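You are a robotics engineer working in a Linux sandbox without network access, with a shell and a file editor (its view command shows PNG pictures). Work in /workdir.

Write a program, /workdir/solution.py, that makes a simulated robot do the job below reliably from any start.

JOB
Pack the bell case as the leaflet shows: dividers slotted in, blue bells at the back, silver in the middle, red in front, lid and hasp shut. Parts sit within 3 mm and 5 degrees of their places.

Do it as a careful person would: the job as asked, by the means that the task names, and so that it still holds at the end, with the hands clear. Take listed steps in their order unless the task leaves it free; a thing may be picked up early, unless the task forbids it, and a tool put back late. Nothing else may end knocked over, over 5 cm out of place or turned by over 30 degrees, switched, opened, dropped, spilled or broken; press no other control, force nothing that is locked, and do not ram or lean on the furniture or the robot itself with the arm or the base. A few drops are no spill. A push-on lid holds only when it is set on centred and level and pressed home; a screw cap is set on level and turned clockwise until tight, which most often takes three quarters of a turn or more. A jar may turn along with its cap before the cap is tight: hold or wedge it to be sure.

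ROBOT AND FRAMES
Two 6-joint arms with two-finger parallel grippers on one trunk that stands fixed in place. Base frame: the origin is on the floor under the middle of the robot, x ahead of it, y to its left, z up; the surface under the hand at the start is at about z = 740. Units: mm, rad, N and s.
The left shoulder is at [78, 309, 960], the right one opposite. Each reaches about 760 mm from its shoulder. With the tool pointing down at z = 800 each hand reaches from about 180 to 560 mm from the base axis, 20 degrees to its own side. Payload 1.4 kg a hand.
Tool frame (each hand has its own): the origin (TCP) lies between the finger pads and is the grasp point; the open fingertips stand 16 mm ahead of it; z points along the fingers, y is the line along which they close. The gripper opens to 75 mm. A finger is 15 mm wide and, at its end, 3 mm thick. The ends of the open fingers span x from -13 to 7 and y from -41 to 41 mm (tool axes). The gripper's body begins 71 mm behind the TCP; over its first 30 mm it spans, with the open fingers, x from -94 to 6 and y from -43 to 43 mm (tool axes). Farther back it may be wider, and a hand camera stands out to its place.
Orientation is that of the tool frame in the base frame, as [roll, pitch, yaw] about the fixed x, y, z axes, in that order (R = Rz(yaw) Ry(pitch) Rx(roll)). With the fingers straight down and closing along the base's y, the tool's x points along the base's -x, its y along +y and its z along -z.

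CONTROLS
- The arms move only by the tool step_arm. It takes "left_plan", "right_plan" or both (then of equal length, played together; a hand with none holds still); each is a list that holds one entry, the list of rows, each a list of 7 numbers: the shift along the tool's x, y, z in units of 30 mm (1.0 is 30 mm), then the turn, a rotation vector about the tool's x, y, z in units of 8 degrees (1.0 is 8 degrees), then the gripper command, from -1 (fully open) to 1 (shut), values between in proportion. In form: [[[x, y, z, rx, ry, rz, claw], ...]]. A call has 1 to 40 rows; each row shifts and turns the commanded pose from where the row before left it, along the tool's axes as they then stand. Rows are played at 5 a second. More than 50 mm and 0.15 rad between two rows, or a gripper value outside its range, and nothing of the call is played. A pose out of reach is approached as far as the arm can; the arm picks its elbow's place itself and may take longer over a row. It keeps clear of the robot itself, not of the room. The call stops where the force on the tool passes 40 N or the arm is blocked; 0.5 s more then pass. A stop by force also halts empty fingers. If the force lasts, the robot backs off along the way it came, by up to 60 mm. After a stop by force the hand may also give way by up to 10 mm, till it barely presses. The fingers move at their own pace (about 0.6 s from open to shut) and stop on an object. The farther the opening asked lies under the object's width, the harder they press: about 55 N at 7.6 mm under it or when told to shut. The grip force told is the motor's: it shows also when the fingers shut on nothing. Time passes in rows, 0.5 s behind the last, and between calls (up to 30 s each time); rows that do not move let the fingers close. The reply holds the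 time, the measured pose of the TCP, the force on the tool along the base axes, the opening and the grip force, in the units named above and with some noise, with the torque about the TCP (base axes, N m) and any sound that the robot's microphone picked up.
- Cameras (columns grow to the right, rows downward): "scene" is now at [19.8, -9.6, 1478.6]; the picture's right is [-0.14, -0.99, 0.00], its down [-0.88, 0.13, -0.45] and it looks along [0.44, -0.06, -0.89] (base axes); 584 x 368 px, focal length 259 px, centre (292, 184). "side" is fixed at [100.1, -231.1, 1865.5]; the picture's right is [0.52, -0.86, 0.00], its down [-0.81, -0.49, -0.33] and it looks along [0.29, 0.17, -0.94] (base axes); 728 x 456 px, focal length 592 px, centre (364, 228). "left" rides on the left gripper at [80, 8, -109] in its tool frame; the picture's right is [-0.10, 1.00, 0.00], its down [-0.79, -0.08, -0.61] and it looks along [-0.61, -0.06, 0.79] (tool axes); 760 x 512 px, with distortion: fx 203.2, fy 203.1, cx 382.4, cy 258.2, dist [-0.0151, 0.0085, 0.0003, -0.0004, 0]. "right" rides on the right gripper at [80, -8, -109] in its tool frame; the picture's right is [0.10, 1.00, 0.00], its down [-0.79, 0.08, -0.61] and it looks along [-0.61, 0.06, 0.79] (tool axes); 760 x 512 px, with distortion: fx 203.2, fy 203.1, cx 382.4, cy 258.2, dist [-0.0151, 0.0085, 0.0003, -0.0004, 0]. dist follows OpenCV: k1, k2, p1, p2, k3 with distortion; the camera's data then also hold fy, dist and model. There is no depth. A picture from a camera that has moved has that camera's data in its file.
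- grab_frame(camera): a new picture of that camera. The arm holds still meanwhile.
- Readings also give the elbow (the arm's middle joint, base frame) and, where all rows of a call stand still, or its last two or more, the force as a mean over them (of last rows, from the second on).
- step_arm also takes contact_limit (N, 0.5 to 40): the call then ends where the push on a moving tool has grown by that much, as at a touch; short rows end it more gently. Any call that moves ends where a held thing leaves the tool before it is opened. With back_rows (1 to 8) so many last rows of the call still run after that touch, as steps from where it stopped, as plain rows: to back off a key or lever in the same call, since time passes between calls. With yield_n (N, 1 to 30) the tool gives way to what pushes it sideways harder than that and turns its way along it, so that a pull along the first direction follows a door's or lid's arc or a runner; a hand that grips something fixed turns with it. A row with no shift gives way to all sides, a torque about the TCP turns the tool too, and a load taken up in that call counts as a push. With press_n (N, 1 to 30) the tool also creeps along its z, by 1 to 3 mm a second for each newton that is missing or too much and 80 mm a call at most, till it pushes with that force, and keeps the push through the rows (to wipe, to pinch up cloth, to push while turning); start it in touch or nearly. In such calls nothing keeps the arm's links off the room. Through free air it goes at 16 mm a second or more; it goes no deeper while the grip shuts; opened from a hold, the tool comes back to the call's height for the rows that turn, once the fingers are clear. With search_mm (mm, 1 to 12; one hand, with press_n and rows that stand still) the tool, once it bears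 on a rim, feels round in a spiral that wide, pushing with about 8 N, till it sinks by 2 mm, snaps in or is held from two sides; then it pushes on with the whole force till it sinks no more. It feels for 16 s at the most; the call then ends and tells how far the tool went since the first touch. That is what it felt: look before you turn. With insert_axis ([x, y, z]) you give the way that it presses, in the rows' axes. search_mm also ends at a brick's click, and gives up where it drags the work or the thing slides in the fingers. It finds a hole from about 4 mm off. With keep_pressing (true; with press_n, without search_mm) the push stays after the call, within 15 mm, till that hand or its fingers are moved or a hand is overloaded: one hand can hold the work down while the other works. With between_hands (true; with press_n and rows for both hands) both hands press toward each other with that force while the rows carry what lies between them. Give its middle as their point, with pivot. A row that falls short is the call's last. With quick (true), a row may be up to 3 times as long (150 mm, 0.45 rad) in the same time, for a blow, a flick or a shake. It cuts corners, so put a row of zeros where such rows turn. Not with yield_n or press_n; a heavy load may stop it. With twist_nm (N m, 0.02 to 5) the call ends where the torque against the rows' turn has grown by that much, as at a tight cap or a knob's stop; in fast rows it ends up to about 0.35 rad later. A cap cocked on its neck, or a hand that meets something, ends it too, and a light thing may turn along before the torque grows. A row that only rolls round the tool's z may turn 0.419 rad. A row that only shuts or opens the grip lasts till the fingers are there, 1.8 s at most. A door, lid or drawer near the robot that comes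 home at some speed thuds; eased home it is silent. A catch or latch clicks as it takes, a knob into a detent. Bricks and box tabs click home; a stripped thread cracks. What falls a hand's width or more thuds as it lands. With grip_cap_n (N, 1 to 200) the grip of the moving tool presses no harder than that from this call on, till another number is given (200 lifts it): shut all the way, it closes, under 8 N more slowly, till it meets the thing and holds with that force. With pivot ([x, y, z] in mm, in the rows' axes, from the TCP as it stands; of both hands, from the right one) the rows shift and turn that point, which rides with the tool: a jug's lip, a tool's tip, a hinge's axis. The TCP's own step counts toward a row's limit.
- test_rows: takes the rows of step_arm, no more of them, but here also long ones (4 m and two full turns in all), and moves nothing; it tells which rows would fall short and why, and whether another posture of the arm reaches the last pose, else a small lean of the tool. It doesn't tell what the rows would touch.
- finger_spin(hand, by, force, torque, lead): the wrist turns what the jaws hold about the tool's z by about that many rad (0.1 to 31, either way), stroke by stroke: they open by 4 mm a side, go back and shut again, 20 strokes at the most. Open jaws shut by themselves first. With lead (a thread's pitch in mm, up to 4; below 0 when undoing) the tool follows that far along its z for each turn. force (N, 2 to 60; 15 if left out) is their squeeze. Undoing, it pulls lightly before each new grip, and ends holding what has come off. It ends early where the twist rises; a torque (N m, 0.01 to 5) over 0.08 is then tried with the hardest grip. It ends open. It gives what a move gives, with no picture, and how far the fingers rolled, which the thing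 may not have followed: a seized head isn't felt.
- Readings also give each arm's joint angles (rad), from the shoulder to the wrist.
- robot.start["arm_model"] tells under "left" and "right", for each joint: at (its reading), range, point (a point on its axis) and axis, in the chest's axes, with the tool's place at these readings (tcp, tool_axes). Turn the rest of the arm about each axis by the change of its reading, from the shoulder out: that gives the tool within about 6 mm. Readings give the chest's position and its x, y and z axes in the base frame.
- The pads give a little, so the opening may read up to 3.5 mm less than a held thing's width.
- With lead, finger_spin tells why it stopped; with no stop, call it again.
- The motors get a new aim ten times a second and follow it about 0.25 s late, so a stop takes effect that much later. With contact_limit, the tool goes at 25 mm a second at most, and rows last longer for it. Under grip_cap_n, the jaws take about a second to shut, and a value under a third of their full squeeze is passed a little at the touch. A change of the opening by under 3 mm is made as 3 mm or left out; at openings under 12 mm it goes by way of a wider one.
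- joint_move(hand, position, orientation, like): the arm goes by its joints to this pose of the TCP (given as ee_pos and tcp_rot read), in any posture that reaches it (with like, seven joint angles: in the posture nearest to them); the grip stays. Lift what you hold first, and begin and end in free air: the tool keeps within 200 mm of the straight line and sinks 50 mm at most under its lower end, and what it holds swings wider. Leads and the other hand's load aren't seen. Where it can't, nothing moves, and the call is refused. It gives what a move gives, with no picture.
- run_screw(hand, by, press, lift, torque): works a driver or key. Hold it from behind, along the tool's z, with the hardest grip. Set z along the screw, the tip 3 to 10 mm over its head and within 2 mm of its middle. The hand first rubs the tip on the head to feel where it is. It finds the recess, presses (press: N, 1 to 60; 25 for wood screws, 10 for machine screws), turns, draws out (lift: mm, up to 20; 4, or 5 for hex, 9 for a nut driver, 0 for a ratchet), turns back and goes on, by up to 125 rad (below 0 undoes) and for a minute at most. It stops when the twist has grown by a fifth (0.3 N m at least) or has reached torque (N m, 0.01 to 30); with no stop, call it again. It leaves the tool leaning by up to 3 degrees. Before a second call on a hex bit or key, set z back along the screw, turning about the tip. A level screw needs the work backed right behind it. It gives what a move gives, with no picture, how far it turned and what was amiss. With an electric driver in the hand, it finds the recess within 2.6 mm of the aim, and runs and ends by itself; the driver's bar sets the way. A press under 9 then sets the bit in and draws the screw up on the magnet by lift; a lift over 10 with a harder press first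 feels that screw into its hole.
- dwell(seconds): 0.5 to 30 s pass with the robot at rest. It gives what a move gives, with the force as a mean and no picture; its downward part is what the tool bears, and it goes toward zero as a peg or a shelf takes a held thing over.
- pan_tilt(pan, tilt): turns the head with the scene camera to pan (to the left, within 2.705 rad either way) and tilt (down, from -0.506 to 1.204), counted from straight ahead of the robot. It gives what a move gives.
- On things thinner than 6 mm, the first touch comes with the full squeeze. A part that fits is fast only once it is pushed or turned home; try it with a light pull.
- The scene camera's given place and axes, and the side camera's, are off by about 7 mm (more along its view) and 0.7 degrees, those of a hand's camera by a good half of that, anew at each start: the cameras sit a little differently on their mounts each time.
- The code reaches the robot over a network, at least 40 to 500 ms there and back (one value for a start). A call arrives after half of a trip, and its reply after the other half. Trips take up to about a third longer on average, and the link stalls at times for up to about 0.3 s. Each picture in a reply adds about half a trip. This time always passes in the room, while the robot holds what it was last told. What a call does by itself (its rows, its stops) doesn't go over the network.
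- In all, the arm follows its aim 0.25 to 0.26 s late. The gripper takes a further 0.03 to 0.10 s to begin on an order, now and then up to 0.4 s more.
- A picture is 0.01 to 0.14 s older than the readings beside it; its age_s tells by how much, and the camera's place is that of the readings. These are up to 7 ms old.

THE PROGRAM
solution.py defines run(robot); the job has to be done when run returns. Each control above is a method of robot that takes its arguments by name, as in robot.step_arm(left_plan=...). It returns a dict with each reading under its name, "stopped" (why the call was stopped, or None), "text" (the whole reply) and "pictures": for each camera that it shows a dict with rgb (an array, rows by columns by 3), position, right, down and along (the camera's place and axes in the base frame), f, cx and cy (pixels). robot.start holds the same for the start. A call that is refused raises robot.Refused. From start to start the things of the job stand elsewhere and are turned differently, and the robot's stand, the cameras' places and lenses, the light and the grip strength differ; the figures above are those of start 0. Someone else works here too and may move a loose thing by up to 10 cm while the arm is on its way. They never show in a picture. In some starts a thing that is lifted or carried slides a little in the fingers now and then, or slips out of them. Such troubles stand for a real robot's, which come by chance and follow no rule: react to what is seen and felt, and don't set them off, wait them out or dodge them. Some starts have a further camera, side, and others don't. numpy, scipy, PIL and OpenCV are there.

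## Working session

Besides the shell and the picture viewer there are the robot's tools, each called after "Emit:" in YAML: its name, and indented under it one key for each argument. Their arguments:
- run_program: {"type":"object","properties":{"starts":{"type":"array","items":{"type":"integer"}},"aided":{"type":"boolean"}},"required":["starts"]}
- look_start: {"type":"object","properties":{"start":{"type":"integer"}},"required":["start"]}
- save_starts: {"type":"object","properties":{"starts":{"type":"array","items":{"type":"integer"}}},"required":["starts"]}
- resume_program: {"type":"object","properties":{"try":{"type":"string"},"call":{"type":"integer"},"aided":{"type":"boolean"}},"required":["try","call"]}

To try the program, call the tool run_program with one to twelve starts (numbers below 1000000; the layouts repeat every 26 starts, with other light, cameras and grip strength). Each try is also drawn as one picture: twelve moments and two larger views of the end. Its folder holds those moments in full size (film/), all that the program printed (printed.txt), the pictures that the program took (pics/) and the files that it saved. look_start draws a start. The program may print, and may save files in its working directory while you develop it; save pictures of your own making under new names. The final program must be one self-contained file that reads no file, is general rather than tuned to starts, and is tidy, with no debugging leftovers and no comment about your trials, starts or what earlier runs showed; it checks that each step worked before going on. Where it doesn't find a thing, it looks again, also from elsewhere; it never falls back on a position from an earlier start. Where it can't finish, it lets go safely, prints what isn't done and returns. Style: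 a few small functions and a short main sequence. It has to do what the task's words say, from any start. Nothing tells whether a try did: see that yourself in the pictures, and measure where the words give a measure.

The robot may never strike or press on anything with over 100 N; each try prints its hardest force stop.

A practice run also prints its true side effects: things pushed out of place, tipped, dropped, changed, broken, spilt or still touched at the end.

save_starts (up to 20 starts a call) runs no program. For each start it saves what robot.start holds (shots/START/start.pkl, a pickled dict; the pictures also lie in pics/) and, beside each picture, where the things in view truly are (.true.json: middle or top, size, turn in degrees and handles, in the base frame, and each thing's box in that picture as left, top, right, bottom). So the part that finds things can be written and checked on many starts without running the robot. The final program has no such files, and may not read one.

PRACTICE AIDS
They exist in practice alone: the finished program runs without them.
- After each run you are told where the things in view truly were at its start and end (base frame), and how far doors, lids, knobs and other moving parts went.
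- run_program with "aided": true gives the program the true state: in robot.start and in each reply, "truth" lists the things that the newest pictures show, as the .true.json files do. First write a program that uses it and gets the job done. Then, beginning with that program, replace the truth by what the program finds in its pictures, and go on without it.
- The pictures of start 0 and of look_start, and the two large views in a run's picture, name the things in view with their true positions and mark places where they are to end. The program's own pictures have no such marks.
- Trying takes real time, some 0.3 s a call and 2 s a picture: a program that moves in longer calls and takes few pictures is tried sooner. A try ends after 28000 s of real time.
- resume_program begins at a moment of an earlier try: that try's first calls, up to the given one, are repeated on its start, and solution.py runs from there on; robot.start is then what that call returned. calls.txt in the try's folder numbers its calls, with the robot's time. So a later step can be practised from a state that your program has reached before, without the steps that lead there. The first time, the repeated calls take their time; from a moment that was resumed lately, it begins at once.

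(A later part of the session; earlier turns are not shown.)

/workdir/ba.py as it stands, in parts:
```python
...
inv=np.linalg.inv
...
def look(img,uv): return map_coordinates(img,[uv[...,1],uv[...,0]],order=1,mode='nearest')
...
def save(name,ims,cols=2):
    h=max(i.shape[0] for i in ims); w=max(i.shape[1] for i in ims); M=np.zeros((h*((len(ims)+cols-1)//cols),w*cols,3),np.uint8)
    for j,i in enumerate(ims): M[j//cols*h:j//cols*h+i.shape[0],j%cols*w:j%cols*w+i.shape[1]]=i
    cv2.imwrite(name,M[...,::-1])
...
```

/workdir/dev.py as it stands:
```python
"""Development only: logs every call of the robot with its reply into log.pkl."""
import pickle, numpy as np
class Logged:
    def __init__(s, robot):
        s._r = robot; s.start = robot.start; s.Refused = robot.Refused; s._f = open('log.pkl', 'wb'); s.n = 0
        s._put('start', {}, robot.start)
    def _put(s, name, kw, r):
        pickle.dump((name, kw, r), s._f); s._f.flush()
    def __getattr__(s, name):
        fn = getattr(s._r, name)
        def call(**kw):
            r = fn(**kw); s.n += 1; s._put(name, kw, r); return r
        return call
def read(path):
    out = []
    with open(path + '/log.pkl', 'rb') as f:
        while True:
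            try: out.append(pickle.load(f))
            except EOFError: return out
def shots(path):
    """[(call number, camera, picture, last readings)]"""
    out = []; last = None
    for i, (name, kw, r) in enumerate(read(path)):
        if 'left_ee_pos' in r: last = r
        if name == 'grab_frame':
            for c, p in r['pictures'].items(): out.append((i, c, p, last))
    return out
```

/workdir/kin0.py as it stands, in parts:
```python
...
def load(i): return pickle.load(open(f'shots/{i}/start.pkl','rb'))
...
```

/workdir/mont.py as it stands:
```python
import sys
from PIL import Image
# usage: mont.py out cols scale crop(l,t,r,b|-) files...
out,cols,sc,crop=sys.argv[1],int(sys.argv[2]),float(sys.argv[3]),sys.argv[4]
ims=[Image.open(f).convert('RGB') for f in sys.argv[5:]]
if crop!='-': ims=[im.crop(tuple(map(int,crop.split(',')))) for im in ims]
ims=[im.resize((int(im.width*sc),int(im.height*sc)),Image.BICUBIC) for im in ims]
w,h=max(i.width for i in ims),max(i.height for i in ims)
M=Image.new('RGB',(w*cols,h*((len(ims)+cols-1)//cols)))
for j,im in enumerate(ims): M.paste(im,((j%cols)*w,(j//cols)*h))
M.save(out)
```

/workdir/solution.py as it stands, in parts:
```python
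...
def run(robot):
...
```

```bash
cd /workdir && head -42 runs/006_start2/printed.txt | cut -c1-150
```

```text
arr 3.6 [-0.28 -0.25  1.   -0.86 -0.35 -0.53] [ 0.28  0.25 -1.    0.86  0.35  0.53] [-1.2  1.7 -2.7] [1.6, -1.3, 2.1] None
dw 7.3 [-0.29 -0.21  0.8  -0.63 -0.32 -0.23] [ 0.29  0.21 -0.8   0.63  0.32  0.23] [-1.1  1.6 -2.1] [0.1, -0.2, 0.7] None
0.2 8.2 [-0.17 -0.05  0.41 -0.2  -0.21 -0.14] [ 0.37  0.25 -0.21  0.4   0.41  0.34] [-1.13  0.98 -1.6 ] [0.2, 0.7, 0.4] None
0.4 9.2 [-0.09  0.13  0.18  0.1   0.11  0.17] [0.49 0.27 0.22 0.3  0.29 0.23] [-1.27  1.17 -1.87] [-4.2, 1.3, -1.2] None
0.6 10.2 [0.07 0.23 0.3  0.08 0.22 0.25] [0.53 0.37 0.3  0.52 0.38 0.35] [-2.23  0.49 -3.12] [-0.6, -0.6, 0.4] None
0.8 11.1 [ 0.07  0.2   0.31  0.05 -0.11 -0.08] [0.73 0.6  0.49 0.75 0.91 0.88] [-2.3  -0.17 -2.93] [-6.1, 1.5, -0.8] None
1.0 12.1 [ 0.17  0.17  0.31 -0.42  0.08  0.07] [0.83 0.83 0.69 1.42 0.92 0.93] [-0.49 -0.92 -2.32] [-4.4, 1.8, -0.8] None
1.2 13.0 [0.19 0.36 0.29 0.02 0.25 0.2 ] [1.01 0.84 0.91 1.18 0.95 1.  ] [-2.3  -0.14 -3.78] [0.8, 0.7, 0.2] None
1.4 13.9 [ 0.32  0.14  0.33 -0.1   0.24  0.2 ] [1.08 1.26 1.07 1.5  1.16 1.2 ] [-2.02 -1.14 -2.41] [-6.3, 2.0, -1.4] None
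1.2 14.9 [ 0.06 -0.02  0.04 -0.15  0.04 -0.  ] [1.14 1.22 1.16 1.35 1.16 1.2 ] [ 0.3  -0.34  0.02] [4.0, -1.9, 0.8] None
1.0 15.8 [-0.04 -0.29  0.1  -0.35 -0.2  -0.21] [1.04 1.29 0.9  1.35 1.2  1.21] [ 1.21 -0.52  1.68] [-2.7, -0.1, -1.8] None
0.8 16.8 [-0.24 -0.41  0.03 -0.43 -0.34 -0.32] [1.04 1.21 0.77 1.23 1.14 1.12] [2.3  0.33 2.87] [-1.5, 0.1, -1.5] None
0.6 17.7 [-0.2  -0.56  0.27 -0.47 -0.08 -0.11] [0.8  1.16 0.33 1.07 0.68 0.71] [1.37 0.89 2.68] [6.6, -1.9, 0.2] None
0.4 18.6 [-0.36 -0.44 -0.01 -0.28 -0.14 -0.13] [0.76 0.84 0.41 0.68 0.54 0.53] [2.23 1.67 3.23] [6.2, -1.3, 0.5] None
0.2 19.6 [-0.35 -0.43 -0.06 -0.14 -0.5  -0.33] [0.55 0.63 0.26 0.34 0.7  0.53] [1.67 0.88 3.3 ] [-4.9, 0.2, -3.3] None
0.0 20.5 [-0.1  -0.57  0.13 -0.25 -0.21 -0.35] [ 0.1   0.57 -0.13  0.25  0.21  0.35] [1.  0.1 3.4] [-6.9, 0.7, -1.1] None
-0.2 21.4 [-0.08 -0.49 -0.03 -0.28 -0.16 -0.11] [-0.12  0.29 -0.17  0.08 -0.04 -0.09] [ 1.81 -0.26  3.73] [6.5, -2.6, -0.1] None
-0.4 22.3 [-0.17 -0.34 -0.23 -0.14 -0.27 -0.29] [-0.23 -0.06 -0.17 -0.26 -0.13 -0.11] [2.3  0.1  3.69] [-0.1, -0.2, -0.9] None
-0.6 23.3 [ 0.04 -0.46 -0.13 -0.26  0.02  0.01] [-0.64 -0.14 -0.47 -0.34 -0.62 -0.61] [ 2.07 -0.71  4.07] [5.9, -1.9, 0.2] None
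-0.8 24.2 [-0.17 -0.49 -0.02 -0.35 -0.24 -0.22] [-0.63 -0.31 -0.78 -0.45 -0.56 -0.58] [2.12 0.19 3.88] [-1.1, 0.1, -1.4] None
-1.0 25.2 [-0.3  -0.31 -0.33 -0.01 -0.39 -0.41] [-0.7  -0.69 -0.67 -0.99 -0.61 -0.59] [2.36 0.81 4.02] [0.6, -0.4, -0.5] None
-1.2 26.1 [-0.31 -0.48 -0.   -0.27 -0.52 -0.17] [-0.89 -0.72 -1.2  -0.93 -0.68 -1.03] [1.67 0.55 3.68] [4.1, -1.2, 0.0] None
-1.4 27.1 [-0.23 -0.48  0.01 -0.31 -0.15 -0.25] [-1.17 -0.92 -1.41 -1.09 -1.25 -1.15] [1.87 1.   3.68] [3.1, -0.9, -0.3] None
-1.2 28.0 [-0.03 -0.29  0.14  0.03  0.05 -0.06] [-1.17 -0.91 -1.34 -1.23 -1.25 -1.14] [-0.53  0.55  1.18] [-2.3, 0.9, -0.8] None
-1.0 28.9 [ 0.11 -0.02  0.22  0.22  0.27  0.19] [-1.11 -0.98 -1.22 -1.22 -1.27 -1.19] [-2.04  0.31 -1.38] [-0.8, -0.8, 0.7] None
-0.8 29.8 [0.23 0.11 0.23 0.17 0.46 0.31] [-1.03 -0.91 -1.03 -0.97 -1.26 -1.11] [-2.08 -0.11 -2.22] [1.8, 0.1, 1.3] None
-0.6 30.8 [ 0.15  0.26  0.11  0.29 -0.02  0.13] [-0.75 -0.86 -0.71 -0.89 -0.58 -0.73] [-2.23 -0.71 -2.73] [0.9, -0.2, 2.3] None
-0.4 31.6 [0.31 0.18 0.16 0.22 0.27 0.34] [-0.71 -0.58 -0.56 -0.62 -0.67 -0.74] [-2.3  -1.2  -2.31] [1.2, 0.4, 1.0] None
-0.2 32.6 [0.34 0.24 0.07 0.33 0.45 0.41] [-0.54 -0.44 -0.27 -0.53 -0.65 -0.61] [-2.29 -0.86 -2.37] [4.3, -0.7, 1.9] None
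-0.0 33.5 [0.13 0.05 0.1  0.23 0.06 0.07] [-0.13 -0.05 -0.1  -0.23 -0.06 -0.07] [-1.7 -0.4 -1.1] [-5.8, 2.1, -0.1] None
1.0 34.5 [ 0.32  0.24 -0.03  0.66  0.07  0.29] [0.68 0.76 1.03 0.34 0.93 0.71] [-3.39 -1.42 -2.02] [-6.2, 1.1, -0.3] None
2.0 35.5 [ 0.01 -0.07  0.47  0.22 -0.2  -0.12] [1.99 2.07 1.53 1.78 2.2  2.12] [-3.56  0.47 -1.93] [-7.3, 3.1, -1.5] None
1.0 36.4 [-0.44 -0.87  0.2  -0.32 -0.52 -0.48] [1.44 1.87 0.8  1.32 1.52 1.48] [1.81 1.48 4.88] [-0.2, -1.2, -1.8] None
0.0 37.4 [-0.46 -0.75  0.25 -0.36 -0.22 -0.2 ] [ 0.46  0.75 -0.25  0.36  0.22  0.2 ] [1.6 2.4 4.1] [5.7, -0.8, -1.1] None
-1.0 38.3 [-0.3  -0.5  -0.46  0.12 -0.37 -0.09] [-0.7  -0.5  -0.54 -1.12 -0.63 -0.91] [2.56 0.61 5.82] [-3.6, 0.2, -2.0] None
0.0 39.2 [0.27 0.11 0.48 0.16 0.36 0.13] [-0.27 -0.11 -0.48 -0.16 -0.36 -0.13] [-3.5 -0.1 -3.5] [5.2, 0.0, 0.6] None
dw 45.0 [0.24 0.12 0.35 0.28 0.35 0.11] [-0.24 -0.12 -0.35 -0.28 -0.35 -0.11] [-3.3  0.  -3. ] [0.1, 0.2, 0.3] None
above 48.1 [ 0.23  0.29  0.25 -0.2   0.1   0.02] [-0.23 -0.29 -0.25  0.2  -0.1  -0.02] [-2.  -0.1 -2. ] [-4.6, 1.8, 1.3] None
touch 50.9 [-0.05  3.77  1.08 -5.14  0.01 -0.25] [ 0.05  6.14  1.12 -6.96 -0.01  0.25] [ -0.7   0.7 -21.6] [1.1, 0.3, 0.7] stopped in row 11 (left han
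clock: 50.9
left_ee_pos: [300.7, 199.3, 756.6]
left_tcp_rot: [3.14, -0.005, -3.138]
```

```bash
cd /workdir && python3 - <<'E'
import json,glob
print({json.load(open(glob.glob(f'/workdir/shots/{i}/pics/*scene.true.json')[0]))['things'][0]['foot_top_z'][0] for i in range(26)})
import dev
for d in sorted(glob.glob('runs/005*')):
    i,c,p,r=dev.shots(d)[0]; print(d,c,i,p['f'],p['position'],p['rgb'].shape)
print([ (k,type(v)) for k,v in p.items()])
print(dev.read(d)[i][2].keys()); print(dev.read(d)[i][2]['truth'][:2])
E
python3 mont.py v/a.png 3 1.3 60,10,490,300 runs/005*/pics/00[3-6]_scene.png
```

```text
{740.0}
runs/005_start10 scene 4 289.7 [  21.9    6.7 1480. ] (368, 584, 3)
runs/005_start12 scene 4 235.1 [  22.     6.9 1480.1] (368, 584, 3)
runs/005_start14 scene 4 280.1 [  22.     6.8 1480.2] (368, 584, 3)
runs/005_start21 scene 4 247.6 [  23.9    7.1 1476.3] (368, 584, 3)
runs/005_start24 scene 4 298.7 [  21.8    6.6 1480.1] (368, 584, 3)
runs/005_start3 scene 4 293.4 [  22.1    6.8 1480.3] (368, 584, 3)
[('position', <class 'numpy.ndarray'>), ('right', <class 'numpy.ndarray'>), ('down', <class 'numpy.ndarray'>), ('along', <class 'numpy.ndarray'>), ('f', <class 'float'>), ('cx', <class 'float'>), ('cy', <class 'float'>), ('age_s', <class 'float'>), ('rgb', <class 'numpy.ndarray'>)]
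dict_keys(['stopped', 'text', 'taken', 'truth', 'pictures'])
[{'name': 'bell case', 'centre': [430.0, 127.0, 768.0], 'size': [189.0, 179.0, 56.0], 'yaw': -111.0, 'tilt': 0, 'foot_top_z': [740.0, 796.0]}, {'name': 'long divider', 'centre': [465.0, 477.0, 767.0], 'size': [171.0, 2.0, 42.0], 'yaw': -55.0, 'tilt': 0, 'foot_top_z': [746.0, 788.0]}]
```

View /workdir/v/a.png

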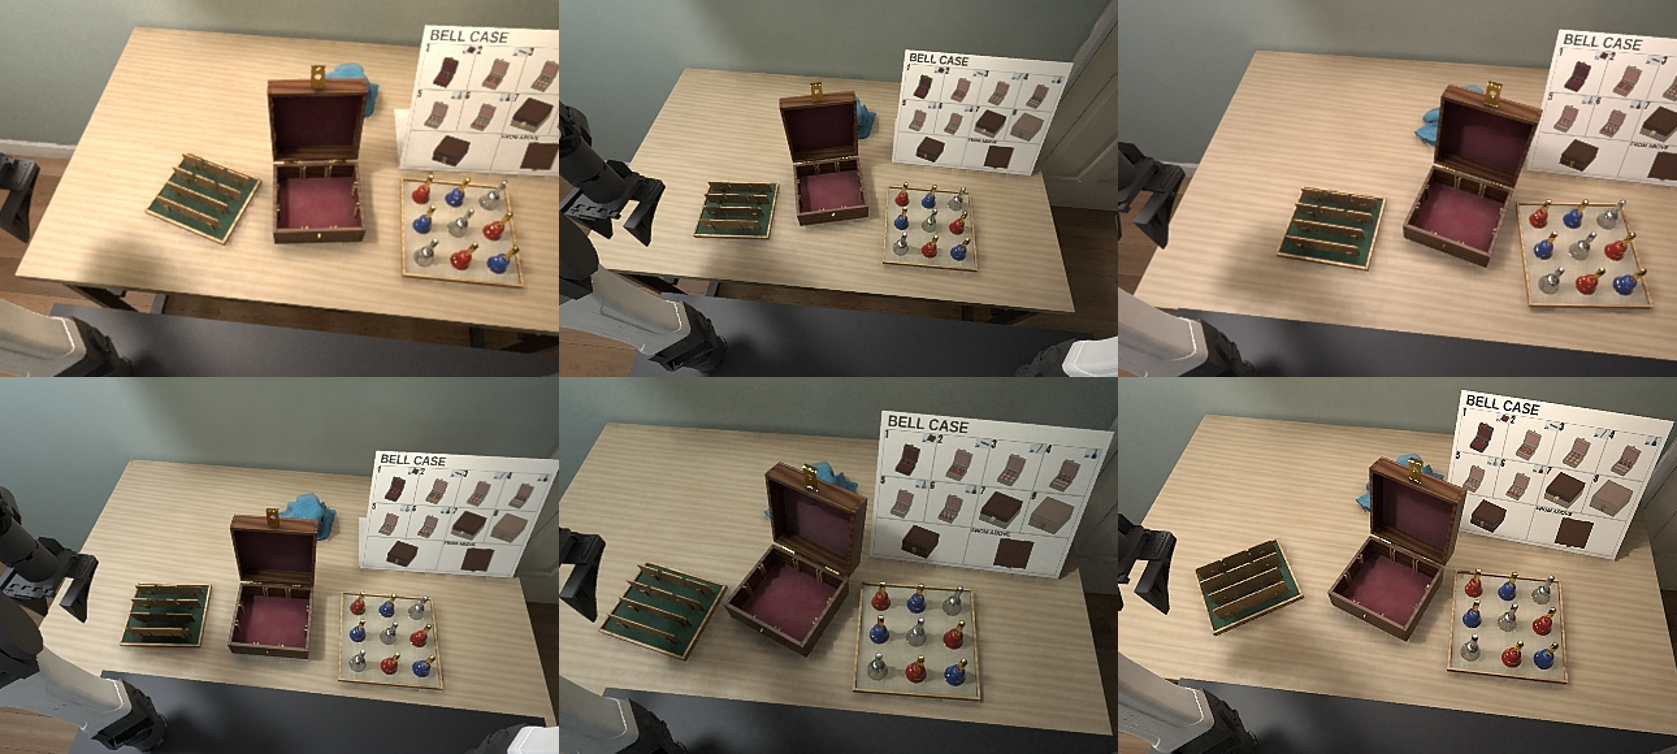

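```bash
mkdir -p /workdir/src && cd /workdir
cat > src/10_geometry.py <<'E'
"""Packs the bell case: dividers, bells by colour, lid and hasp.

The head camera finds the case, the divider rack and the bell tray roughly. The hand cameras then
fit edge models to them, which both places them exactly and calibrates the arms. Units are mm and
degrees. A thing's frame stands on the table, with x away from the robot and y to its left.
"""
from itertools import product

import cv2
import numpy as np
from numpy.linalg import inv, norm
from scipy.spatial.transform import Rotation

TABLE = 740.0


class Trouble(Exception):
    """A step did not work out."""


# ---------------------------------------------------------------- geometry

def frame(shift=(0, 0, 0), turn=(0, 0, 0)):
    pose = np.eye(4)
    pose[:3, :3] = cv2.Rodrigues(np.radians(np.array(turn, float)))[0]
    pose[:3, 3] = shift
    return pose


def twist(six):
    return frame(six[:3], six[3:])


def untwist(pose):
    return np.r_[pose[:3, 3], Rotation.from_matrix(pose[:3, :3]).as_rotvec(degrees=True)]


def flat(x, y, heading=0, z=0):
    return frame((x, y, z), (0, 0, heading))


def up(height):
    return frame((0, 0, height))


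def tool(place, heading, tilt):
    """Hand pose with the fingers leaning from straight down toward the heading."""
    return frame(place, (0, 0, heading)) @ frame(turn=(0, 180 - tilt, 0))


def apply(pose, points):
    return np.asarray(points) @ pose[:3, :3].T + pose[:3, 3]


def unit(vectors):
    return vectors / (norm(vectors, axis=-1, keepdims=True) + 1e-9)


def box(low, high, pose=np.eye(4)):
    low, high = np.array(low, float), np.array(high, float)
    return pose @ frame((low + high) / 2), np.abs(high - low) / 2


def placed(pose, boxes):
    return [(pose @ middle, half) for middle, half in boxes]


def hidden(eye, points, boxes):
    """Which points cannot be seen from the eye."""
    blocked = np.zeros(len(points), bool)
    for middle, half in boxes:
        start = apply(inv(middle), eye)
        way = apply(inv(middle), points) - start + 1e-9
        one, other = (0.15 - half - start) / way, (half - 0.15 - start) / way
        enter, leave = np.minimum(one, other).max(1), np.maximum(one, other).min(1)
        blocked |= (enter < leave) & (enter < 1) & (leave > 0)
    return blocked


def clearance(points, boxes):
    """Least distance from the points to the boxes, below zero inside one."""
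    return min([(np.abs(apply(inv(middle), points)) - half).max(-1).min() for middle, half in boxes],
               default=np.inf)


E
cat > src/20_shapes.py <<'E'
# ---------------------------------------------------------------- shapes
# An edge sample holds its point, its tangent, a side and the change of colour toward that side.

ANY, LIGHTER, GREENER, REDDER = (0, 0, 0), (1, 1, 1), (-1, 3, -1), (2, -1, 0)
CASE_FLOOR, CASE_RIM, TRAY_FLOOR = 8.2, 55.8, 6.0
LONG, SHORT, DIVIDER_HEIGHT = 85.5, 76.5, 42.0
BELL_Z = [0, 2, 6, 12, 20, 27, 32, 36, 39, 43, 48, 55, 62, 68, 73, 76, 79, 82, 84]
BELL_R = [20.6, 19.6, 18, 15.7, 14.3, 13.6, 11.7, 9.1, 7.6, 6, 4.7, 5.9, 6, 6.1, 5.9, 5.4, 6, 4.6, 0]
BELL_BOXES = [box((-16, -16, 0), (16, 16, 34)), box((-6, -6, 34), (6, 6, 84))]


def line(start, end, side, change, step=6):
    start, end = np.array(start, float), np.array(end, float)
    count = max(1, int(norm(end - start) / step))
    return np.array([[start + (end - start) * (i + 0.5) / count, unit(end - start), side, change]
                     for i in range(count)])


def ring(half_x, half_y, z, change, step=6):
    """A level rectangle, with the change of colour toward its outside."""
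    return np.concatenate([edge for s in (1, -1) for edge in (
        line((-half_x, s * half_y, z), (half_x, s * half_y, z), (0, s, 0), change, step),
        line((s * half_x, -half_y, z), (s * half_x, half_y, z), (s, 0, 0), change, step))])


def walls(half_x, half_y, height, thick):
    return [wall for s in (1, -1) for wall in (
        box((-half_x, s * half_y, 0), (half_x, s * (half_y - thick), height)),
        box((s * half_x, -half_y, 0), (s * (half_x - thick), half_y, height)))]


def moved(pose, edges):
    out = edges.copy()
    out[:, :3] = edges[:, :3] @ pose[:3, :3].T
    out[:, 0] += pose[:3, 3]
    return out


def case_shape():
    outer = ring(85.15, 94.5, CASE_RIM, ANY)
    edges = [outer[outer[:, 2, 0] < 1], ring(77.9, 86.87, CASE_RIM, GREENER),
             ring(77.9, 86.87, CASE_FLOOR, (-1, -1, -1)), ring(85.15, 94.5, 0, LIGHTER)]
    edges += [line((-85.15, s * 94.5, 0), (-85.15, s * 94.5, CASE_RIM), (-1, s, 0), LIGHTER) for s in (1, -1)]
    boxes = walls(85.15, 94.5, CASE_RIM, 7.5)
    for quarter, (slot, wall) in enumerate([(26.25, 86.87), (29.3, 77.9)] * 2):
        turn = flat(0, 0, 90 * quarter)
        for x, s in product((slot, -slot), (1, -1)):
            boxes.append(box((x + s * 1.67, wall - 5.3, 0), (x + s * 5.97, wall, 54), turn))
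            edges += [moved(turn, line((x + s * off, wall - 5.3, 10), (x + s * off, wall - 5.3, 46), (s * side, 0, 0), GREENER))
                      for off, side in ((1.67, 1), (5.97, -1))]
    return np.concatenate(edges), boxes


def rack_shape():
    edges = [ring(90, 99.8, 13.3, ANY), ring(90, 99.8, 0, LIGHTER), ring(85.4, 95.2, 13.3, REDDER)]
    return np.concatenate(edges), walls(90, 99.8, 13.3, 4.6)


def tray_shape():
    edges = [ring(119.8, 119.8, 13.6, ANY), ring(119.8, 119.8, 0, LIGHTER), ring(115.3, 115.3, 13.6, ANY),
             ring(115.3, 115.3, TRAY_FLOOR, (-1, -1, -1))]
    return np.concatenate(edges), walls(119.8, 119.8, 13.6, 4.5)


def divider_shape(half):
    """A divider lies along x, with the origin in the middle of its lower edge."""
    top = DIVIDER_HEIGHT
    edges = [line((3 - half, s * 1.25, top), (half - 3, s * 1.25, top), (0, -s, 0), REDDER) for s in (1, -1)]
    edges += [line((e * half, s * 1.25, 3), (e * half, s * 1.25, top - 3), (-e, -s, 0), REDDER)
              for e, s in product((1, -1), (1, -1))]
    return np.concatenate(edges), [box((-half, -1.25, 0), (half, 1.25, top))]


def bell_outline(eye):
    """The silhouette of an upright bell at the origin."""
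    z = np.arange(1.0, 84, 2)
    slope = np.gradient(np.interp(z, BELL_Z, BELL_R), z)
    cosine = (np.interp(z, BELL_Z, BELL_R) + slope * (eye[2] - z)) / np.hypot(*eye[:2])
    keep = np.abs(cosine) < 1
    lip = np.linspace(0, 2 * np.pi, 40, endpoint=False)
    angle = np.r_[np.arccos(cosine[keep]), -np.arccos(cosine[keep]), lip] + np.arctan2(eye[1], eye[0])
    z, slope = (np.r_[value[keep], value[keep], 0 * lip] for value in (z, slope))
    outward = np.c_[np.cos(angle), np.sin(angle), 0 * angle]
    points = outward * np.interp(z, BELL_Z, BELL_R)[:, None] + np.outer(z, (0, 0, 1))
    sides, sight = outward - np.outer(slope, (0, 0, 1)), unit(eye - points)
    tangents = unit(np.cross(sides, np.where(z[:, None] > 0, sight, (0, 0, 1))))
    rays = points[:, None] + sight[:, None] * np.arange(0, 90, 2)[:, None]
    covered = (norm(rays[..., :2], axis=-1) < np.interp(rays[..., 2], BELL_Z, BELL_R, 0, 0) - 0.15).any(1)
    return np.stack([points, tangents, sides, 0 * points], 1)[~covered]


def finger_edges(gap, side):
    """Edges of the open gripper in its tool frame; the two hands are mirror images."""
    chains = [(-1, (-1, 1, 1), (-15.8, 0, 3.9), (-53.9, -2.55, -38.1)),
              (1, (-1, -1, 1), (-15.2, 0, 3.9), (-44.6, 1.93, -28.1)),
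              (-1, (0, -1, 0), (5.4, -3.75, 8.9), (5.55, -7.4, -12.1), (5.8, -22.9, -50.1)),
              (1, (0, 1, 0), (5.4, 3.75, 8.9), (5.55, 7.4, -12.1), (5.55, 21.6, -46.1)),
              (1, (0, 1, 0), (3.7, 24.6, -54.1), (3.45, 24.8, -65.1)),
              (-1, (0, -1, 0), (6.1, -24.2, -62.6), (-26.9, -24, -62.8)),
              (1, (0, 0, 1), (6.1, -12, -64.2), (6.1, -30, -64.2)),
              (0, (0, 0, 1), (-0.9, -25, -70.8), (-0.9, -3, -70.8))]
    edges = np.concatenate([moved(frame((0, finger * gap / 2, 0)), line(start, end, outside, LIGHTER, 2))
                            for finger, outside, *points in chains for start, end in zip(points, points[1:])])
    return moved(np.diag([1.0, side, 1, 1]), edges)


def hand_boxes(gap):
    """What the gripper hides from its own camera."""
    return [box((-150, -gap / 2 - wide, -200), (9, gap / 2 + wide, front))
            for wide, front in ((7, 19), (16, -12), (28, -32))]


E
cat > src/30_vision.py <<'E'
# ---------------------------------------------------------------- vision

class View:
    """A picture with its camera's pose and lens."""

    def __init__(self, picture):
        self.image = cv2.GaussianBlur(np.asarray(picture['rgb'], np.float32), (0, 0), 0.6)
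        self.focal = np.array([picture['f'], picture.get('fy', picture['f'])])
        self.centre = np.array([picture['cx'], picture['cy']]) - 0.5
        self.dist = picture.get('dist', np.zeros(5))
        self.pose = frame(picture['position'])
        self.pose[:3, :3] = Rotation.from_matrix(np.c_[picture['right'], picture['down'], picture['along']]).as_matrix()

    def pixels(self, points):
        local = apply(inv(self.pose), points)
        x, y = (local[..., i] / np.maximum(local[..., 2], 1) for i in (0, 1))
        k1, k2, p1, p2, _ = self.dist
        r = np.minimum(x * x + y * y, 6)
        bulge = 1 + k1 * r + k2 * r * r
        return np.stack([x * bulge + 2 * p1 * x * y + p2 * (r + 2 * x * x),
                         y * bulge + 2 * p2 * x * y + p1 * (r + 2 * y * y)], -1) * self.focal + self.centre

    def colours(self, pixels):
        """Colours at a two-dimensional array of pixels."""
        return cv2.remap(self.image, pixels.astype(np.float32), None, cv2.INTER_LINEAR,
                         borderMode=cv2.BORDER_REPLICATE)

    def shows(self, points, blocks=()):
        pixels = self.pixels(points)
        inside = ((pixels > 3) & (pixels < np.array(self.image.shape[1::-1]) - 4)).all(1)
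        return inside & ~hidden(self.pose[:3, 3], points, blocks)

    def across(self, edges):
        """Pixels of edge samples, and their normals toward the named side."""
        pixels = self.pixels(edges[:, 0])
        normals = unit(self.pixels(edges[:, 0] + 0.5 * edges[:, 1]) - pixels)[:, ::-1] * (1, -1)
        toward = ((self.pixels(edges[:, 0] + 0.5 * edges[:, 2]) - pixels) * normals).sum(1)
        return pixels, normals * np.where(toward < 0, -1, 1)[:, None]

    def steps(self, pixels, normals, changes, radius):
        """Offsets and strengths of the clearest colour steps along each normal."""
        offsets = np.arange(-radius - 1, radius + 1.01, 0.5)
        rays = pixels[:, None] + offsets[:, None] * normals[:, None]
        profile = sum(self.colours(rays + k * normals[:, None, ::-1] * (1, -1)) for k in (-1.5, 0, 1.5)) / 3
        rise = profile[:, 2:] - profile[:, :-2]
        size = norm(rise, axis=2)
        before, here, after = size[:, :-2], size[:, 1:-1], size[:, 2:]
        where = offsets[2:-2] + 0.25 * np.clip((before - after) / np.minimum(before - 2 * here + after, -1e-6), -1, 1)
        peak = (here >= before) & (here > after) & ((rise[:, 1:-1] * changes[:, None]).sum(2) >= 0)
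        contrast = (here / (profile[:, 2:-2].mean(2) + 40)) ** 2
        strength = peak * contrast / (contrast + 0.12 ** 2)
        best = np.argsort(-strength, 1)[:, :3 + int(radius) // 5]
        return np.take_along_axis(where, best, 1), np.take_along_axis(strength, best, 1)


def fit(view, shape, pose_at, size, blocks, starts=150):
    """Lays a shape's edges onto the picture; returns the best x and how well it matches (0 to 1).

    pose_at(x) is the shape's pose for `size` unknowns x, each expected to be about 0 +- 1.
    shape(eye) gives its edges and boxes; blocks are other boxes that hide it.
    """
    x, chance = np.zeros(size), np.random.default_rng(0)
    for scatter, count, widths in ((1, starts, (4, 3, 3, 2, 2, 1.5, 1.5, 1, 1, 0.7)),
                                   (0.2, starts // 5 + 1, (2, 2, 1.5, 1, 1, 0.7)), (0, 1, (1, 0.7, 0.7, 0.7))):
        pose = pose_at(x)
        local, own = shape(apply(inv(pose), view.pose[:3, 3]))
        local = local[view.shows(apply(pose, local[:, 0]), placed(pose, own) + list(blocks))]
        if len(local) < 8:
            return x, 0.0
        pixels, normals = view.across(moved(pose, local))
        slopes = np.stack([((view.pixels(apply(pose_at(x + 0.01 * e), local[:, 0])) - pixels) * normals).sum(1) / 0.01
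                           for e in np.eye(size)], 1)
        radius = min(55, 4 + 3 * scatter * np.percentile(norm(slopes, axis=1), 75))
        where, strength = view.steps(pixels, normals, local[:, 3], radius)
        where = where + (slopes @ x)[:, None]
        squares = (slopes[:, :, None] * slopes[:, None]).reshape(len(slopes), -1)
        tries = x + scatter * chance.normal(size=(count, size)) * (np.arange(count) > 0)[:, None]
        for width in widths:
            weights = strength * np.exp(-0.5 * ((where - (tries @ slopes.T)[..., None]) / width) ** 2)
            aims, weights = where[np.arange(len(where)), weights.argmax(2)], weights.max(2)
            tries = np.linalg.solve((weights @ squares).reshape(count, size, size) + np.eye(size),
                                    ((weights * aims) @ slopes)[..., None])[..., 0]
        best = (weights.sum(1) - 0.5 * (tries ** 2).sum(1)).argmax()
        x = tries[best]
    return x, weights[best].mean()


def search_table(view, outline, margin):
    """Tries an outline all over the table; returns the best (x, y, heading) and its match (up to 1)."""
    def match(places, heading):
        edges = moved(flat(0, 0, heading, TABLE), outline)
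        outer, inner = (np.log(view.colours(view.pixels(places[:, None] + edges[:, 0] + s * margin * edges[:, 2])) + 12)
                        for s in (1, -1))
        score = np.tanh(((outer - inner) * edges[:, 3]).sum(2)).mean(1)
        return score.max(), *places[score.argmax(), :2], heading

    def grid(x, y, reach_x, reach_y, step):
        return np.array(list(product(x + np.arange(-reach_x, reach_x + 1, step),
                                     y + np.arange(-reach_y, reach_y + 1, step), [0])), float)

    score, x, y, heading = max(match(grid(420, 70, 220, 530, 10), turn) for turn in range(-56, 57, 8))
    score, x, y, heading = max(match(grid(x, y, 14, 14, 2), heading + turn) for turn in range(-8, 9))
    return np.array([x, y, heading]), score


E
cat > build.py <<'E'
import glob,sys
src=''.join(open(f).read() for f in sorted(glob.glob('/workdir/src/*.py'))).rstrip()+'\n'
open('/workdir/core.py','w').write(src)
mode=sys.argv[1] if len(sys.argv)>1 else ''
if mode=='final': open('/workdir/solution.py','w').write(src)
if mode=='dev':
    extra=open(sys.argv[2]).read() if len(sys.argv)>2 else ''
    open('/workdir/solution.py','w').write(src+'\n\nimport sys; sys.path.insert(0,"/workdir"); import dev\n'+extra+'\n_run=run\ndef run(robot):\n    dev.hook(globals()); _run(dev.Logged(robot))\n')
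E
python3 build.py && cat > t1.py <<'E'
from core import *
import dev,glob,time
np.set_printoptions(precision=2,suppress=True,linewidth=170)
def no_back(e): return e[e[:,2,0]<1]
OUT={'divider tray':(ring(87,97,10,(6,-5,0),25),8),
 'bell case':(np.r_[no_back(ring(85,94,56,(-3,5,0),25)),no_back(ring(85,94,0,(-3,5,0),25))],7),
 'souvenir bell tray':(np.r_[ring(120,120,10,(8,0,-8),25),ring(112,112,13,(5,0,-6),25)],6)}
for d in sorted(glob.glob('runs/005*')):
    i,c,p,r=dev.shots(d)[0]; v=View(p); T={t['name']:t for t in dev.read(d)[i][2]['truth']}
    for (n,(o,m)),shape in zip(OUT.items(),(rack_shape(),case_shape(),tray_shape())):
        t0=time.time(); x,s=search_table(v,o,m); t1=time.time()-t0
        y,q=fit(v,lambda e:shape,lambda y:flat(*(x+y*[6,6,3]),TABLE),3,[]); y=x+y*[6,6,3]
        t=T.get(n); tr=np.r_[t['centre'][:2],t['yaw']+90] if t else 0*x
        print(d,n,x-tr,round(s,2),y-tr,round(q,2),round(t1,1),round(time.time()-t0-t1,2))
E
python3 t1.py
```

```text
runs/005_start10 divider tray [ 8.  3. -1.] 0.71 [ 5.07  2.57 -0.05] 0.68 0.4 0.05
runs/005_start10 bell case [14.  2. -2.] 0.83 [ 7.    0.15 -0.56] 0.55 0.6 0.07
runs/005_start10 souvenir bell tray [ 1. -4. -1.] 0.59 [-0.98 -2.24 -0.45] 0.49 0.9 0.07
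runs/005_start12 divider tray [-5.  4.  1.] 0.8 [-5.48  1.44 -0.04] 0.76 0.3 0.04
runs/005_start12 bell case [4. 5. 1.] 0.88 [-1.13  2.21  0.81] 0.64 0.5 0.06
runs/005_start12 souvenir bell tray [ -89. -220.    0.] 0.39 [ -87.4  -223.32   -0.47] 0.26 0.9 0.07
runs/005_start14 divider tray [-8. -6. -1.] 0.81 [-9.34 -6.79 -0.19] 0.7 0.3 0.05
runs/005_start14 bell case [-27.  -3.   2.] 0.83 [ -3.85 -15.19   0.02] 0.46 0.5 0.06
runs/005_start14 souvenir bell tray [ -8. -22.   0.] 0.68 [-12.68 -17.59  -0.1 ] 0.44 0.9 0.07
runs/005_start21 divider tray [ -2. -17.  -1.] 0.64 [ -2.08 -15.9   -0.63] 0.55 0.3 0.05
runs/005_start21 bell case [126.   3.   7.] 0.68 [162.83  -3.8    0.68] 0.36 0.5 0.06
runs/005_start21 souvenir bell tray [281. 280.   7.] 0.36 [266.29 286.03  10.7 ] 0.18 0.9 0.06
runs/005_start24 divider tray [-3.  5.  0.] 0.89 [-5.7   3.77  0.25] 0.74 0.4 0.05
runs/005_start24 bell case [16. 27.  1.] 0.55 [-1.16  0.78  0.55] 0.74 0.5 0.06
runs/005_start24 souvenir bell tray [638. -78.   0.] 0.37 [640.63 -60.55  -0.87] 0.28 0.9 0.07
runs/005_start3 divider tray [11. -9. -2.] 0.86 [ 9.39 -9.34 -1.51] 0.66 0.3 0.05
runs/005_start3 bell case [ -4. 305. -34.] 0.65 [-23.63 288.38 -36.36] 0.3 0.5 0.06
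runs/005_start3 souvenir bell tray [247.  -6.  -8.] 0.42 [226.99  -3.76  -7.97] 0.41 0.8 0.07
```

```bash
cd /workdir && cat > t2.py <<'E'
from core import *
import dev,glob,time,ba
ims=[]
for d in sorted(glob.glob('runs/005*')):
    i,c,p,r=dev.shots(d)[0]; v=View(p); T={t['name']:t for t in dev.read(d)[i][2]['truth']}
    G=np.stack(np.meshgrid(np.arange(300,700,10),np.arange(-300,560,10),[740]),-1)[:,:,0]
    L=np.log(v.image+8); wood=np.median(np.log(v.colours(v.pixels(G))+8).reshape(-1,3),0); L=L-wood
    print(d,np.exp(wood))
    for n,pts in (('divider tray',[(0,0,20),(0,88,6),(-75,0,6)]),('bell case',[(0,0,8),(-85,40,28),(130,0,140),(0,91,56),(140,50,221)]),('souvenir bell tray',[(37,37,6),(-100,30,6),(-118,0,10),(170,0,40)])):
        if n in T:
            t=T[n]; print('  ',n,[ba.look(L[...,0]-L[...,1],uv).round(2).tolist()+ba.look(L[...,2]-L[...,1],uv).round(2).tolist()+ba.look(L[...,1],uv).round(2).tolist() for uv in v.pixels(apply(flat(*t['centre'][:2],t['yaw']+90,740),pts))[:,None]])
    ims+=[np.clip(128+np.stack([(L[...,0]-L[...,1])*250,L[...,1]*60,(L[...,2]-L[...,1])*500],-1),0,255).astype(np.uint8)[30:300,60:540]]
ba.save('v/a.png',ims,3)
E
python3 t2.py
```

```text
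runs/005_start10 [215.79 186.04 148.28]
   divider tray [[-0.029999999329447746, -0.07000000029802322, -0.2800000011920929], [0.10999999940395355, -0.17000000178813934, -0.5299999713897705], [-0.15000000596046448, -0.10000000149011612, -0.6000000238418579]]
   bell case [[0.46000000834465027, 0.20999999344348907, -0.8199999928474426], [0.17000000178813934, -0.14000000059604645, -1.2899999618530273], [0.49000000953674316, 0.20999999344348907, -1.8600000143051147], [0.10000000149011612, -0.0, -0.3799999952316284], [0.20999999344348907, -0.07999999821186066, -0.5099999904632568]]
   souvenir bell tray [[-0.029999999329447746, 0.029999999329447746, 0.18000000715255737], [-0.029999999329447746, 0.019999999552965164, 0.0], [0.05999999865889549, -0.10999999940395355, -0.2199999988079071], [0.10999999940395355, 0.029999999329447746, -1.2100000381469727]]
runs/005_start12 [164.26 147.01 119.2 ]
   divider tray [[-0.1899999976158142, -0.05999999865889549, -0.7099999785423279], [-0.07999999821186066, -0.05000000074505806, -0.6000000238418579], [-0.3799999952316284, -0.009999999776482582, -0.8299999833106995]]
   bell case [[0.46000000834465027, 0.25999999046325684, -0.7599999904632568], [0.18000000715255737, -0.12999999523162842, -1.2000000476837158], [0.5400000214576721, 0.25, -1.7699999809265137], [0.14000000059604645, 0.009999999776482582, -0.5299999713897705], [0.27000001072883606, -0.18000000715255737, -0.6700000166893005]]
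   souvenir bell tray [[-0.05000000074505806, 0.05000000074505806, 0.23000000417232513], [-0.05000000074505806, 0.03999999910593033, 0.10000000149011612], [0.03999999910593033, -0.03999999910593033, -0.05999999865889549], [-0.009999999776482582, 0.0, 0.05000000074505806]]
runs/005_start14 [193.63 168.05 141.54]
   divider tray [[-0.3100000023841858, -0.009999999776482582, -0.9599999785423279], [-0.10999999940395355, -0.11999999731779099, -0.800000011920929], [-0.36000001430511475, -0.07999999821186066, -1.159999966621399]]
   bell case [[0.47999998927116394, 0.23999999463558197, -0.8399999737739563], [0.20000000298023224, -0.14000000059604645, -1.1299999952316284], [0.4699999988079071, 0.25, -1.3700000047683716], [0.009999999776482582, -0.0, 0.09000000357627869], [0.23000000417232513, -0.10000000149011612, -0.550000011920929]]
   souvenir bell tray [[-0.029999999329447746, 0.029999999329447746, 0.09000000357627869], [-0.009999999776482582, -0.0, -0.14000000059604645], [-0.029999999329447746, 0.019999999552965164, 0.019999999552965164], [0.05000000074505806, -0.05000000074505806, -0.3199999928474426]]
runs/005_start21 [172.11 157.66 130.54]
   divider tray [[-0.3199999928474426, 0.03999999910593033, -0.9900000095367432], [-0.009999999776482582, 0.03999999910593033, 0.23000000417232513], [-0.41999998688697815, -0.07999999821186066, -1.649999976158142]]
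   bell case [[0.5, 0.30000001192092896, -0.8700000047683716], [0.09000000357627869, -0.09000000357627869, -1.3700000047683716], [0.4399999976158142, 0.27000001072883606, -1.850000023841858], [-0.009999999776482582, 0.03999999910593033, 0.14000000059604645], [0.25, -0.15000000596046448, -0.5400000214576721]]
   souvenir bell tray [[-0.03999999910593033, 0.05999999865889549, 0.1599999964237213], [-0.05000000074505806, 0.03999999910593033, 0.03999999910593033], [-0.0, -0.009999999776482582, -0.009999999776482582], [-0.05999999865889549, 0.10000000149011612, 0.10999999940395355]]
runs/005_start24 [117.11 108.49  90.44]
   divider tray [[-0.38999998569488525, 0.019999999552965164, -0.550000011920929], [-0.3799999952316284, 0.019999999552965164, -0.3799999952316284], [-0.4099999964237213, -0.009999999776482582, -0.47999998927116394]]
   bell case [[0.4699999988079071, 0.27000001072883606, -0.6600000262260437], [0.1599999964237213, -0.14000000059604645, -1.1399999856948853], [0.3100000023841858, 0.25, -0.7400000095367432], [0.10999999940395355, -0.019999999552965164, -0.25], [0.28999999165534973, -0.1599999964237213, -0.5899999737739563]]
runs/005_start3 [164.1  142.98 114.59]
   divider tray [[0.10000000149011612, -0.15000000596046448, -0.6499999761581421], [0.009999999776482582, -0.009999999776482582, 0.27000001072883606], [-0.1899999976158142, -0.15000000596046448, -0.9800000190734863]]
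   bell case [[0.4300000071525574, 0.25999999046325684, -0.6899999976158142], [0.019999999552965164, 0.009999999776482582, -0.3100000023841858], [0.33000001311302185, 0.23000000417232513, -0.9700000286102295], [-0.0, 0.029999999329447746, 0.28999999165534973], [0.27000001072883606, -0.14000000059604645, -0.5299999713897705]]
   souvenir bell tray [[-0.05000000074505806, 0.05999999865889549, 0.25999999046325684], [-0.05000000074505806, 0.05000000074505806, 0.15000000596046448], [0.09000000357627869, -0.03999999910593033, -0.27000001072883606], [0.029999999329447746, -0.03999999910593033, 0.0]]
```

View /workdir/v/a.png

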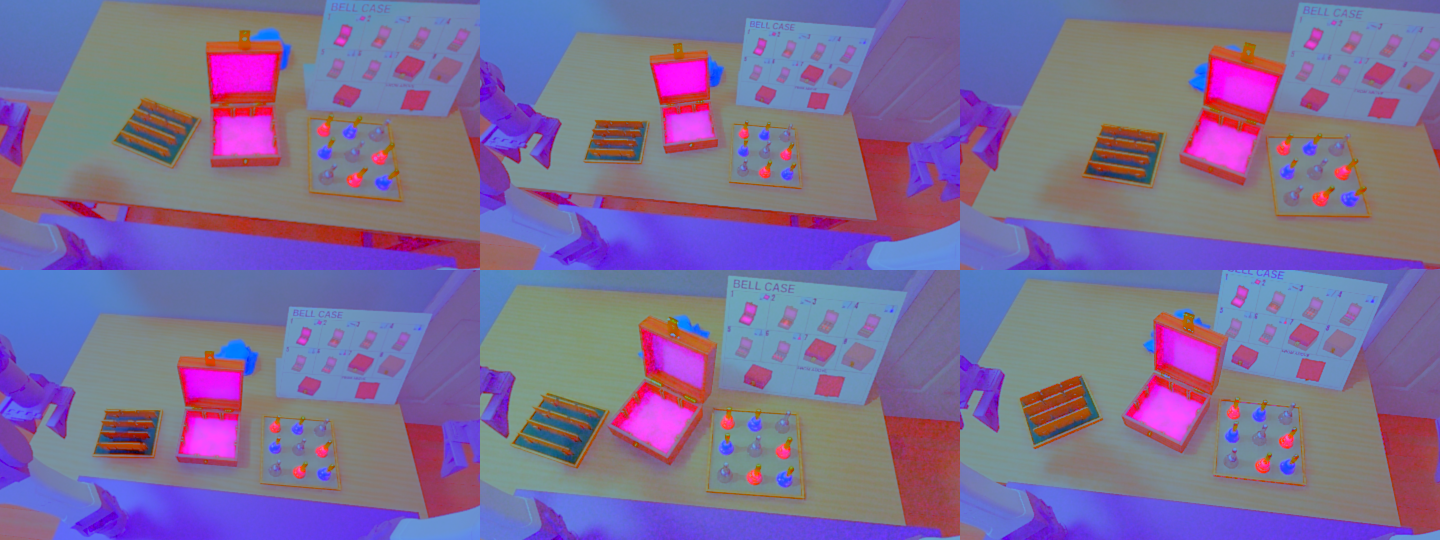

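```bash
cd /workdir && python3 - <<'E'
s=open('src/30_vision.py').read()
i=s.index('def search_table')
s=s[:i]+'''def grid(x, y, reach_x, reach_y, step, z=TABLE):
    return np.array(list(product(x + np.arange(-reach_x, reach_x + 1, step),
                                 y + np.arange(-reach_y, reach_y + 1, step), [z])), float)


def table_cues(view):
    """Maps, from 0 to 1, of the colours that mark each thing, judged against the table's own colour."""
    wood = np.median(view.colours(view.pixels(grid(500, 130, 200, 430, 10)[None]))[0], 0)
    red, green, blue = np.log((view.image + 8) / (wood + 8)).transpose(2, 0, 1)
    felt = (green - red > 0.2) & (blue - green < 0.12) & (green < -0.2)
    lining = (red - green > 0.25) & (blue - green > 0.1)
    rim = cv2.morphologyEx(red - blue, cv2.MORPH_TOPHAT, np.ones((5, 5))) * (cv2.blur(green, (7, 7)) > -0.6)
    return {'rack': cv2.morphologyEx(np.float32(felt), cv2.MORPH_CLOSE, np.ones((11, 11))),
            'case': np.float32(0.6 * ((red - green > 0.1) & (green < -0.3)) + 0.4 * lining),
            'tray': cv2.dilate(np.clip(rim / 0.12, 0, 1), np.ones((2, 2)))}


def search_table(view, cue, marks, surround):
    """The (x, y, heading) at which most marks fall on the cue and least of their surround, and that share."""
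    cue = cv2.GaussianBlur(cue, (0, 0), 1)

    def match(places, heading):
        on, around = (cv2.remap(cue, np.float32(view.pixels(places[:, None] + apply(flat(0, 0, heading), points))),
                                None, cv2.INTER_LINEAR).mean(1) for points in (marks, surround))
        score = on - 0.7 * around
        return score.max(), *places[score.argmax(), :2], heading

    score, x, y, heading = max(match(grid(420, 70, 220, 530, 10), turn) for turn in range(-56, 57, 8))
    score, x, y, heading = max(match(grid(x, y, 14, 14, 2), heading + turn) for turn in range(-8, 9))
    return np.array([x, y, heading]), score


'''
open('src/30_vision.py','w').write(s)
E
python3 build.py; cat > t1.py <<'E'
from core import *
import dev,glob,time
np.set_printoptions(precision=2,suppress=True,linewidth=170)
R=lambda a,b,z,st=25: ring(a,b,z,ANY,st)[:,0]
def lid_pose(a): return frame((86,0,CASE_RIM),(0,a,0))@frame((-86,0,0))
fr=lambda P:P[P[:,0]<60]
OUT={'rack':('divider tray',R(78,88,8),R(98,108,8)),
 'case':('bell case',np.r_[R(78,88,56),R(78,88,8),apply(lid_pose(100),np.r_[R(78,88,4),R(45,55,38)])],np.r_[fr(R(100,112,0)),apply(lid_pose(100),fr(R(100,112,45)))]),
 'tray':('souvenir bell tray',R(117.5,117.5,11,15),np.r_[R(103,103,11),R(133,133,11)])}
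for d in sorted(glob.glob('runs/005*')):
    i,c,p,r=dev.shots(d)[0]; v=View(p); T={t['name']:t for t in dev.read(d)[i][2]['truth']}; C=table_cues(v)
    for (k,(n,o,m)),shape in zip(OUT.items(),(rack_shape(),case_shape(),tray_shape())):
        t0=time.time(); x,s=search_table(v,C[k],o,m); t1=time.time()-t0
        y,q=fit(v,lambda e:shape,lambda y:flat(*(x+y*[6,6,3]),TABLE),3,[]); y=x+y*[6,6,3]
        t=T.get(n); tr=np.r_[t['centre'][:2],t['yaw']+90] if t else 0*x
        print(d,n,x-tr,round(s,2),y-tr,round(q,2),round(t1,1),round(time.time()-t0-t1,2))
E
python3 t1.py
```

```text
runs/005_start10 divider tray [-22.  15.   0.] 0.52 [ 4.96  2.58 -0.05] 0.68 0.3 0.04
runs/005_start10 bell case [10. -6.  1.] 0.69 [ 6.99  0.14 -0.54] 0.55 0.7 0.06
runs/005_start10 souvenir bell tray [-3. -4. -1.] 0.68 [-0.99 -2.24 -0.46] 0.49 0.7 0.07
runs/005_start12 divider tray [3. 6. 2.] 0.52 [-5.42  1.47 -0.03] 0.76 0.2 0.04
runs/005_start12 bell case [-2.  1.  1.] 0.64 [-1.15  2.21  0.81] 0.64 0.7 0.06
runs/005_start12 souvenir bell tray [-7.  0.  1.] 0.67 [-4.77 -3.3   0.52] 0.52 0.8 0.07
runs/005_start14 divider tray [ 0. -6.  0.] 0.6 [-9.33 -6.79 -0.19] 0.7 0.2 0.05
runs/005_start14 bell case [ 5. -9. -2.] 0.7 [ -2.02 -10.66  -1.18] 0.47 0.7 0.06
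runs/005_start14 souvenir bell tray [-14. -20.   1.] 0.52 [-12.59 -17.54  -0.04] 0.45 0.7 0.07
runs/005_start21 divider tray [ 6. -9. -2.] 0.47 [ -2.05 -15.85  -0.64] 0.55 0.2 0.04
runs/005_start21 bell case [20. -3.  0.] 0.59 [ 0.49 -8.11 -0.56] 0.52 0.7 0.06
runs/005_start21 souvenir bell tray [-11.  -2.   0.] 0.65 [-12.73  -4.47  -0.22] 0.46 0.7 0.07
runs/005_start24 divider tray [-3.  7.  1.] 0.6 [-5.7   3.78  0.26] 0.74 0.2 0.04
runs/005_start24 bell case [34. -1.  0.] 0.54 [-1.13  0.73  0.56] 0.73 0.7 0.06
runs/005_start24 souvenir bell tray [338. -78.   2.] 0.67 [341.5  -76.03   1.43] 0.6 0.7 0.07
runs/005_start3 divider tray [13. -7. -1.] 0.54 [ 9.39 -9.34 -1.5 ] 0.66 0.3 0.05
runs/005_start3 bell case [ 6.  7. -3.] 0.58 [ 6.45 -9.21 -1.22] 0.67 0.7 0.06
runs/005_start3 souvenir bell tray [-3. -4.  0.] 0.69 [-3.72 -0.99 -0.85] 0.56 0.7 0.06
```

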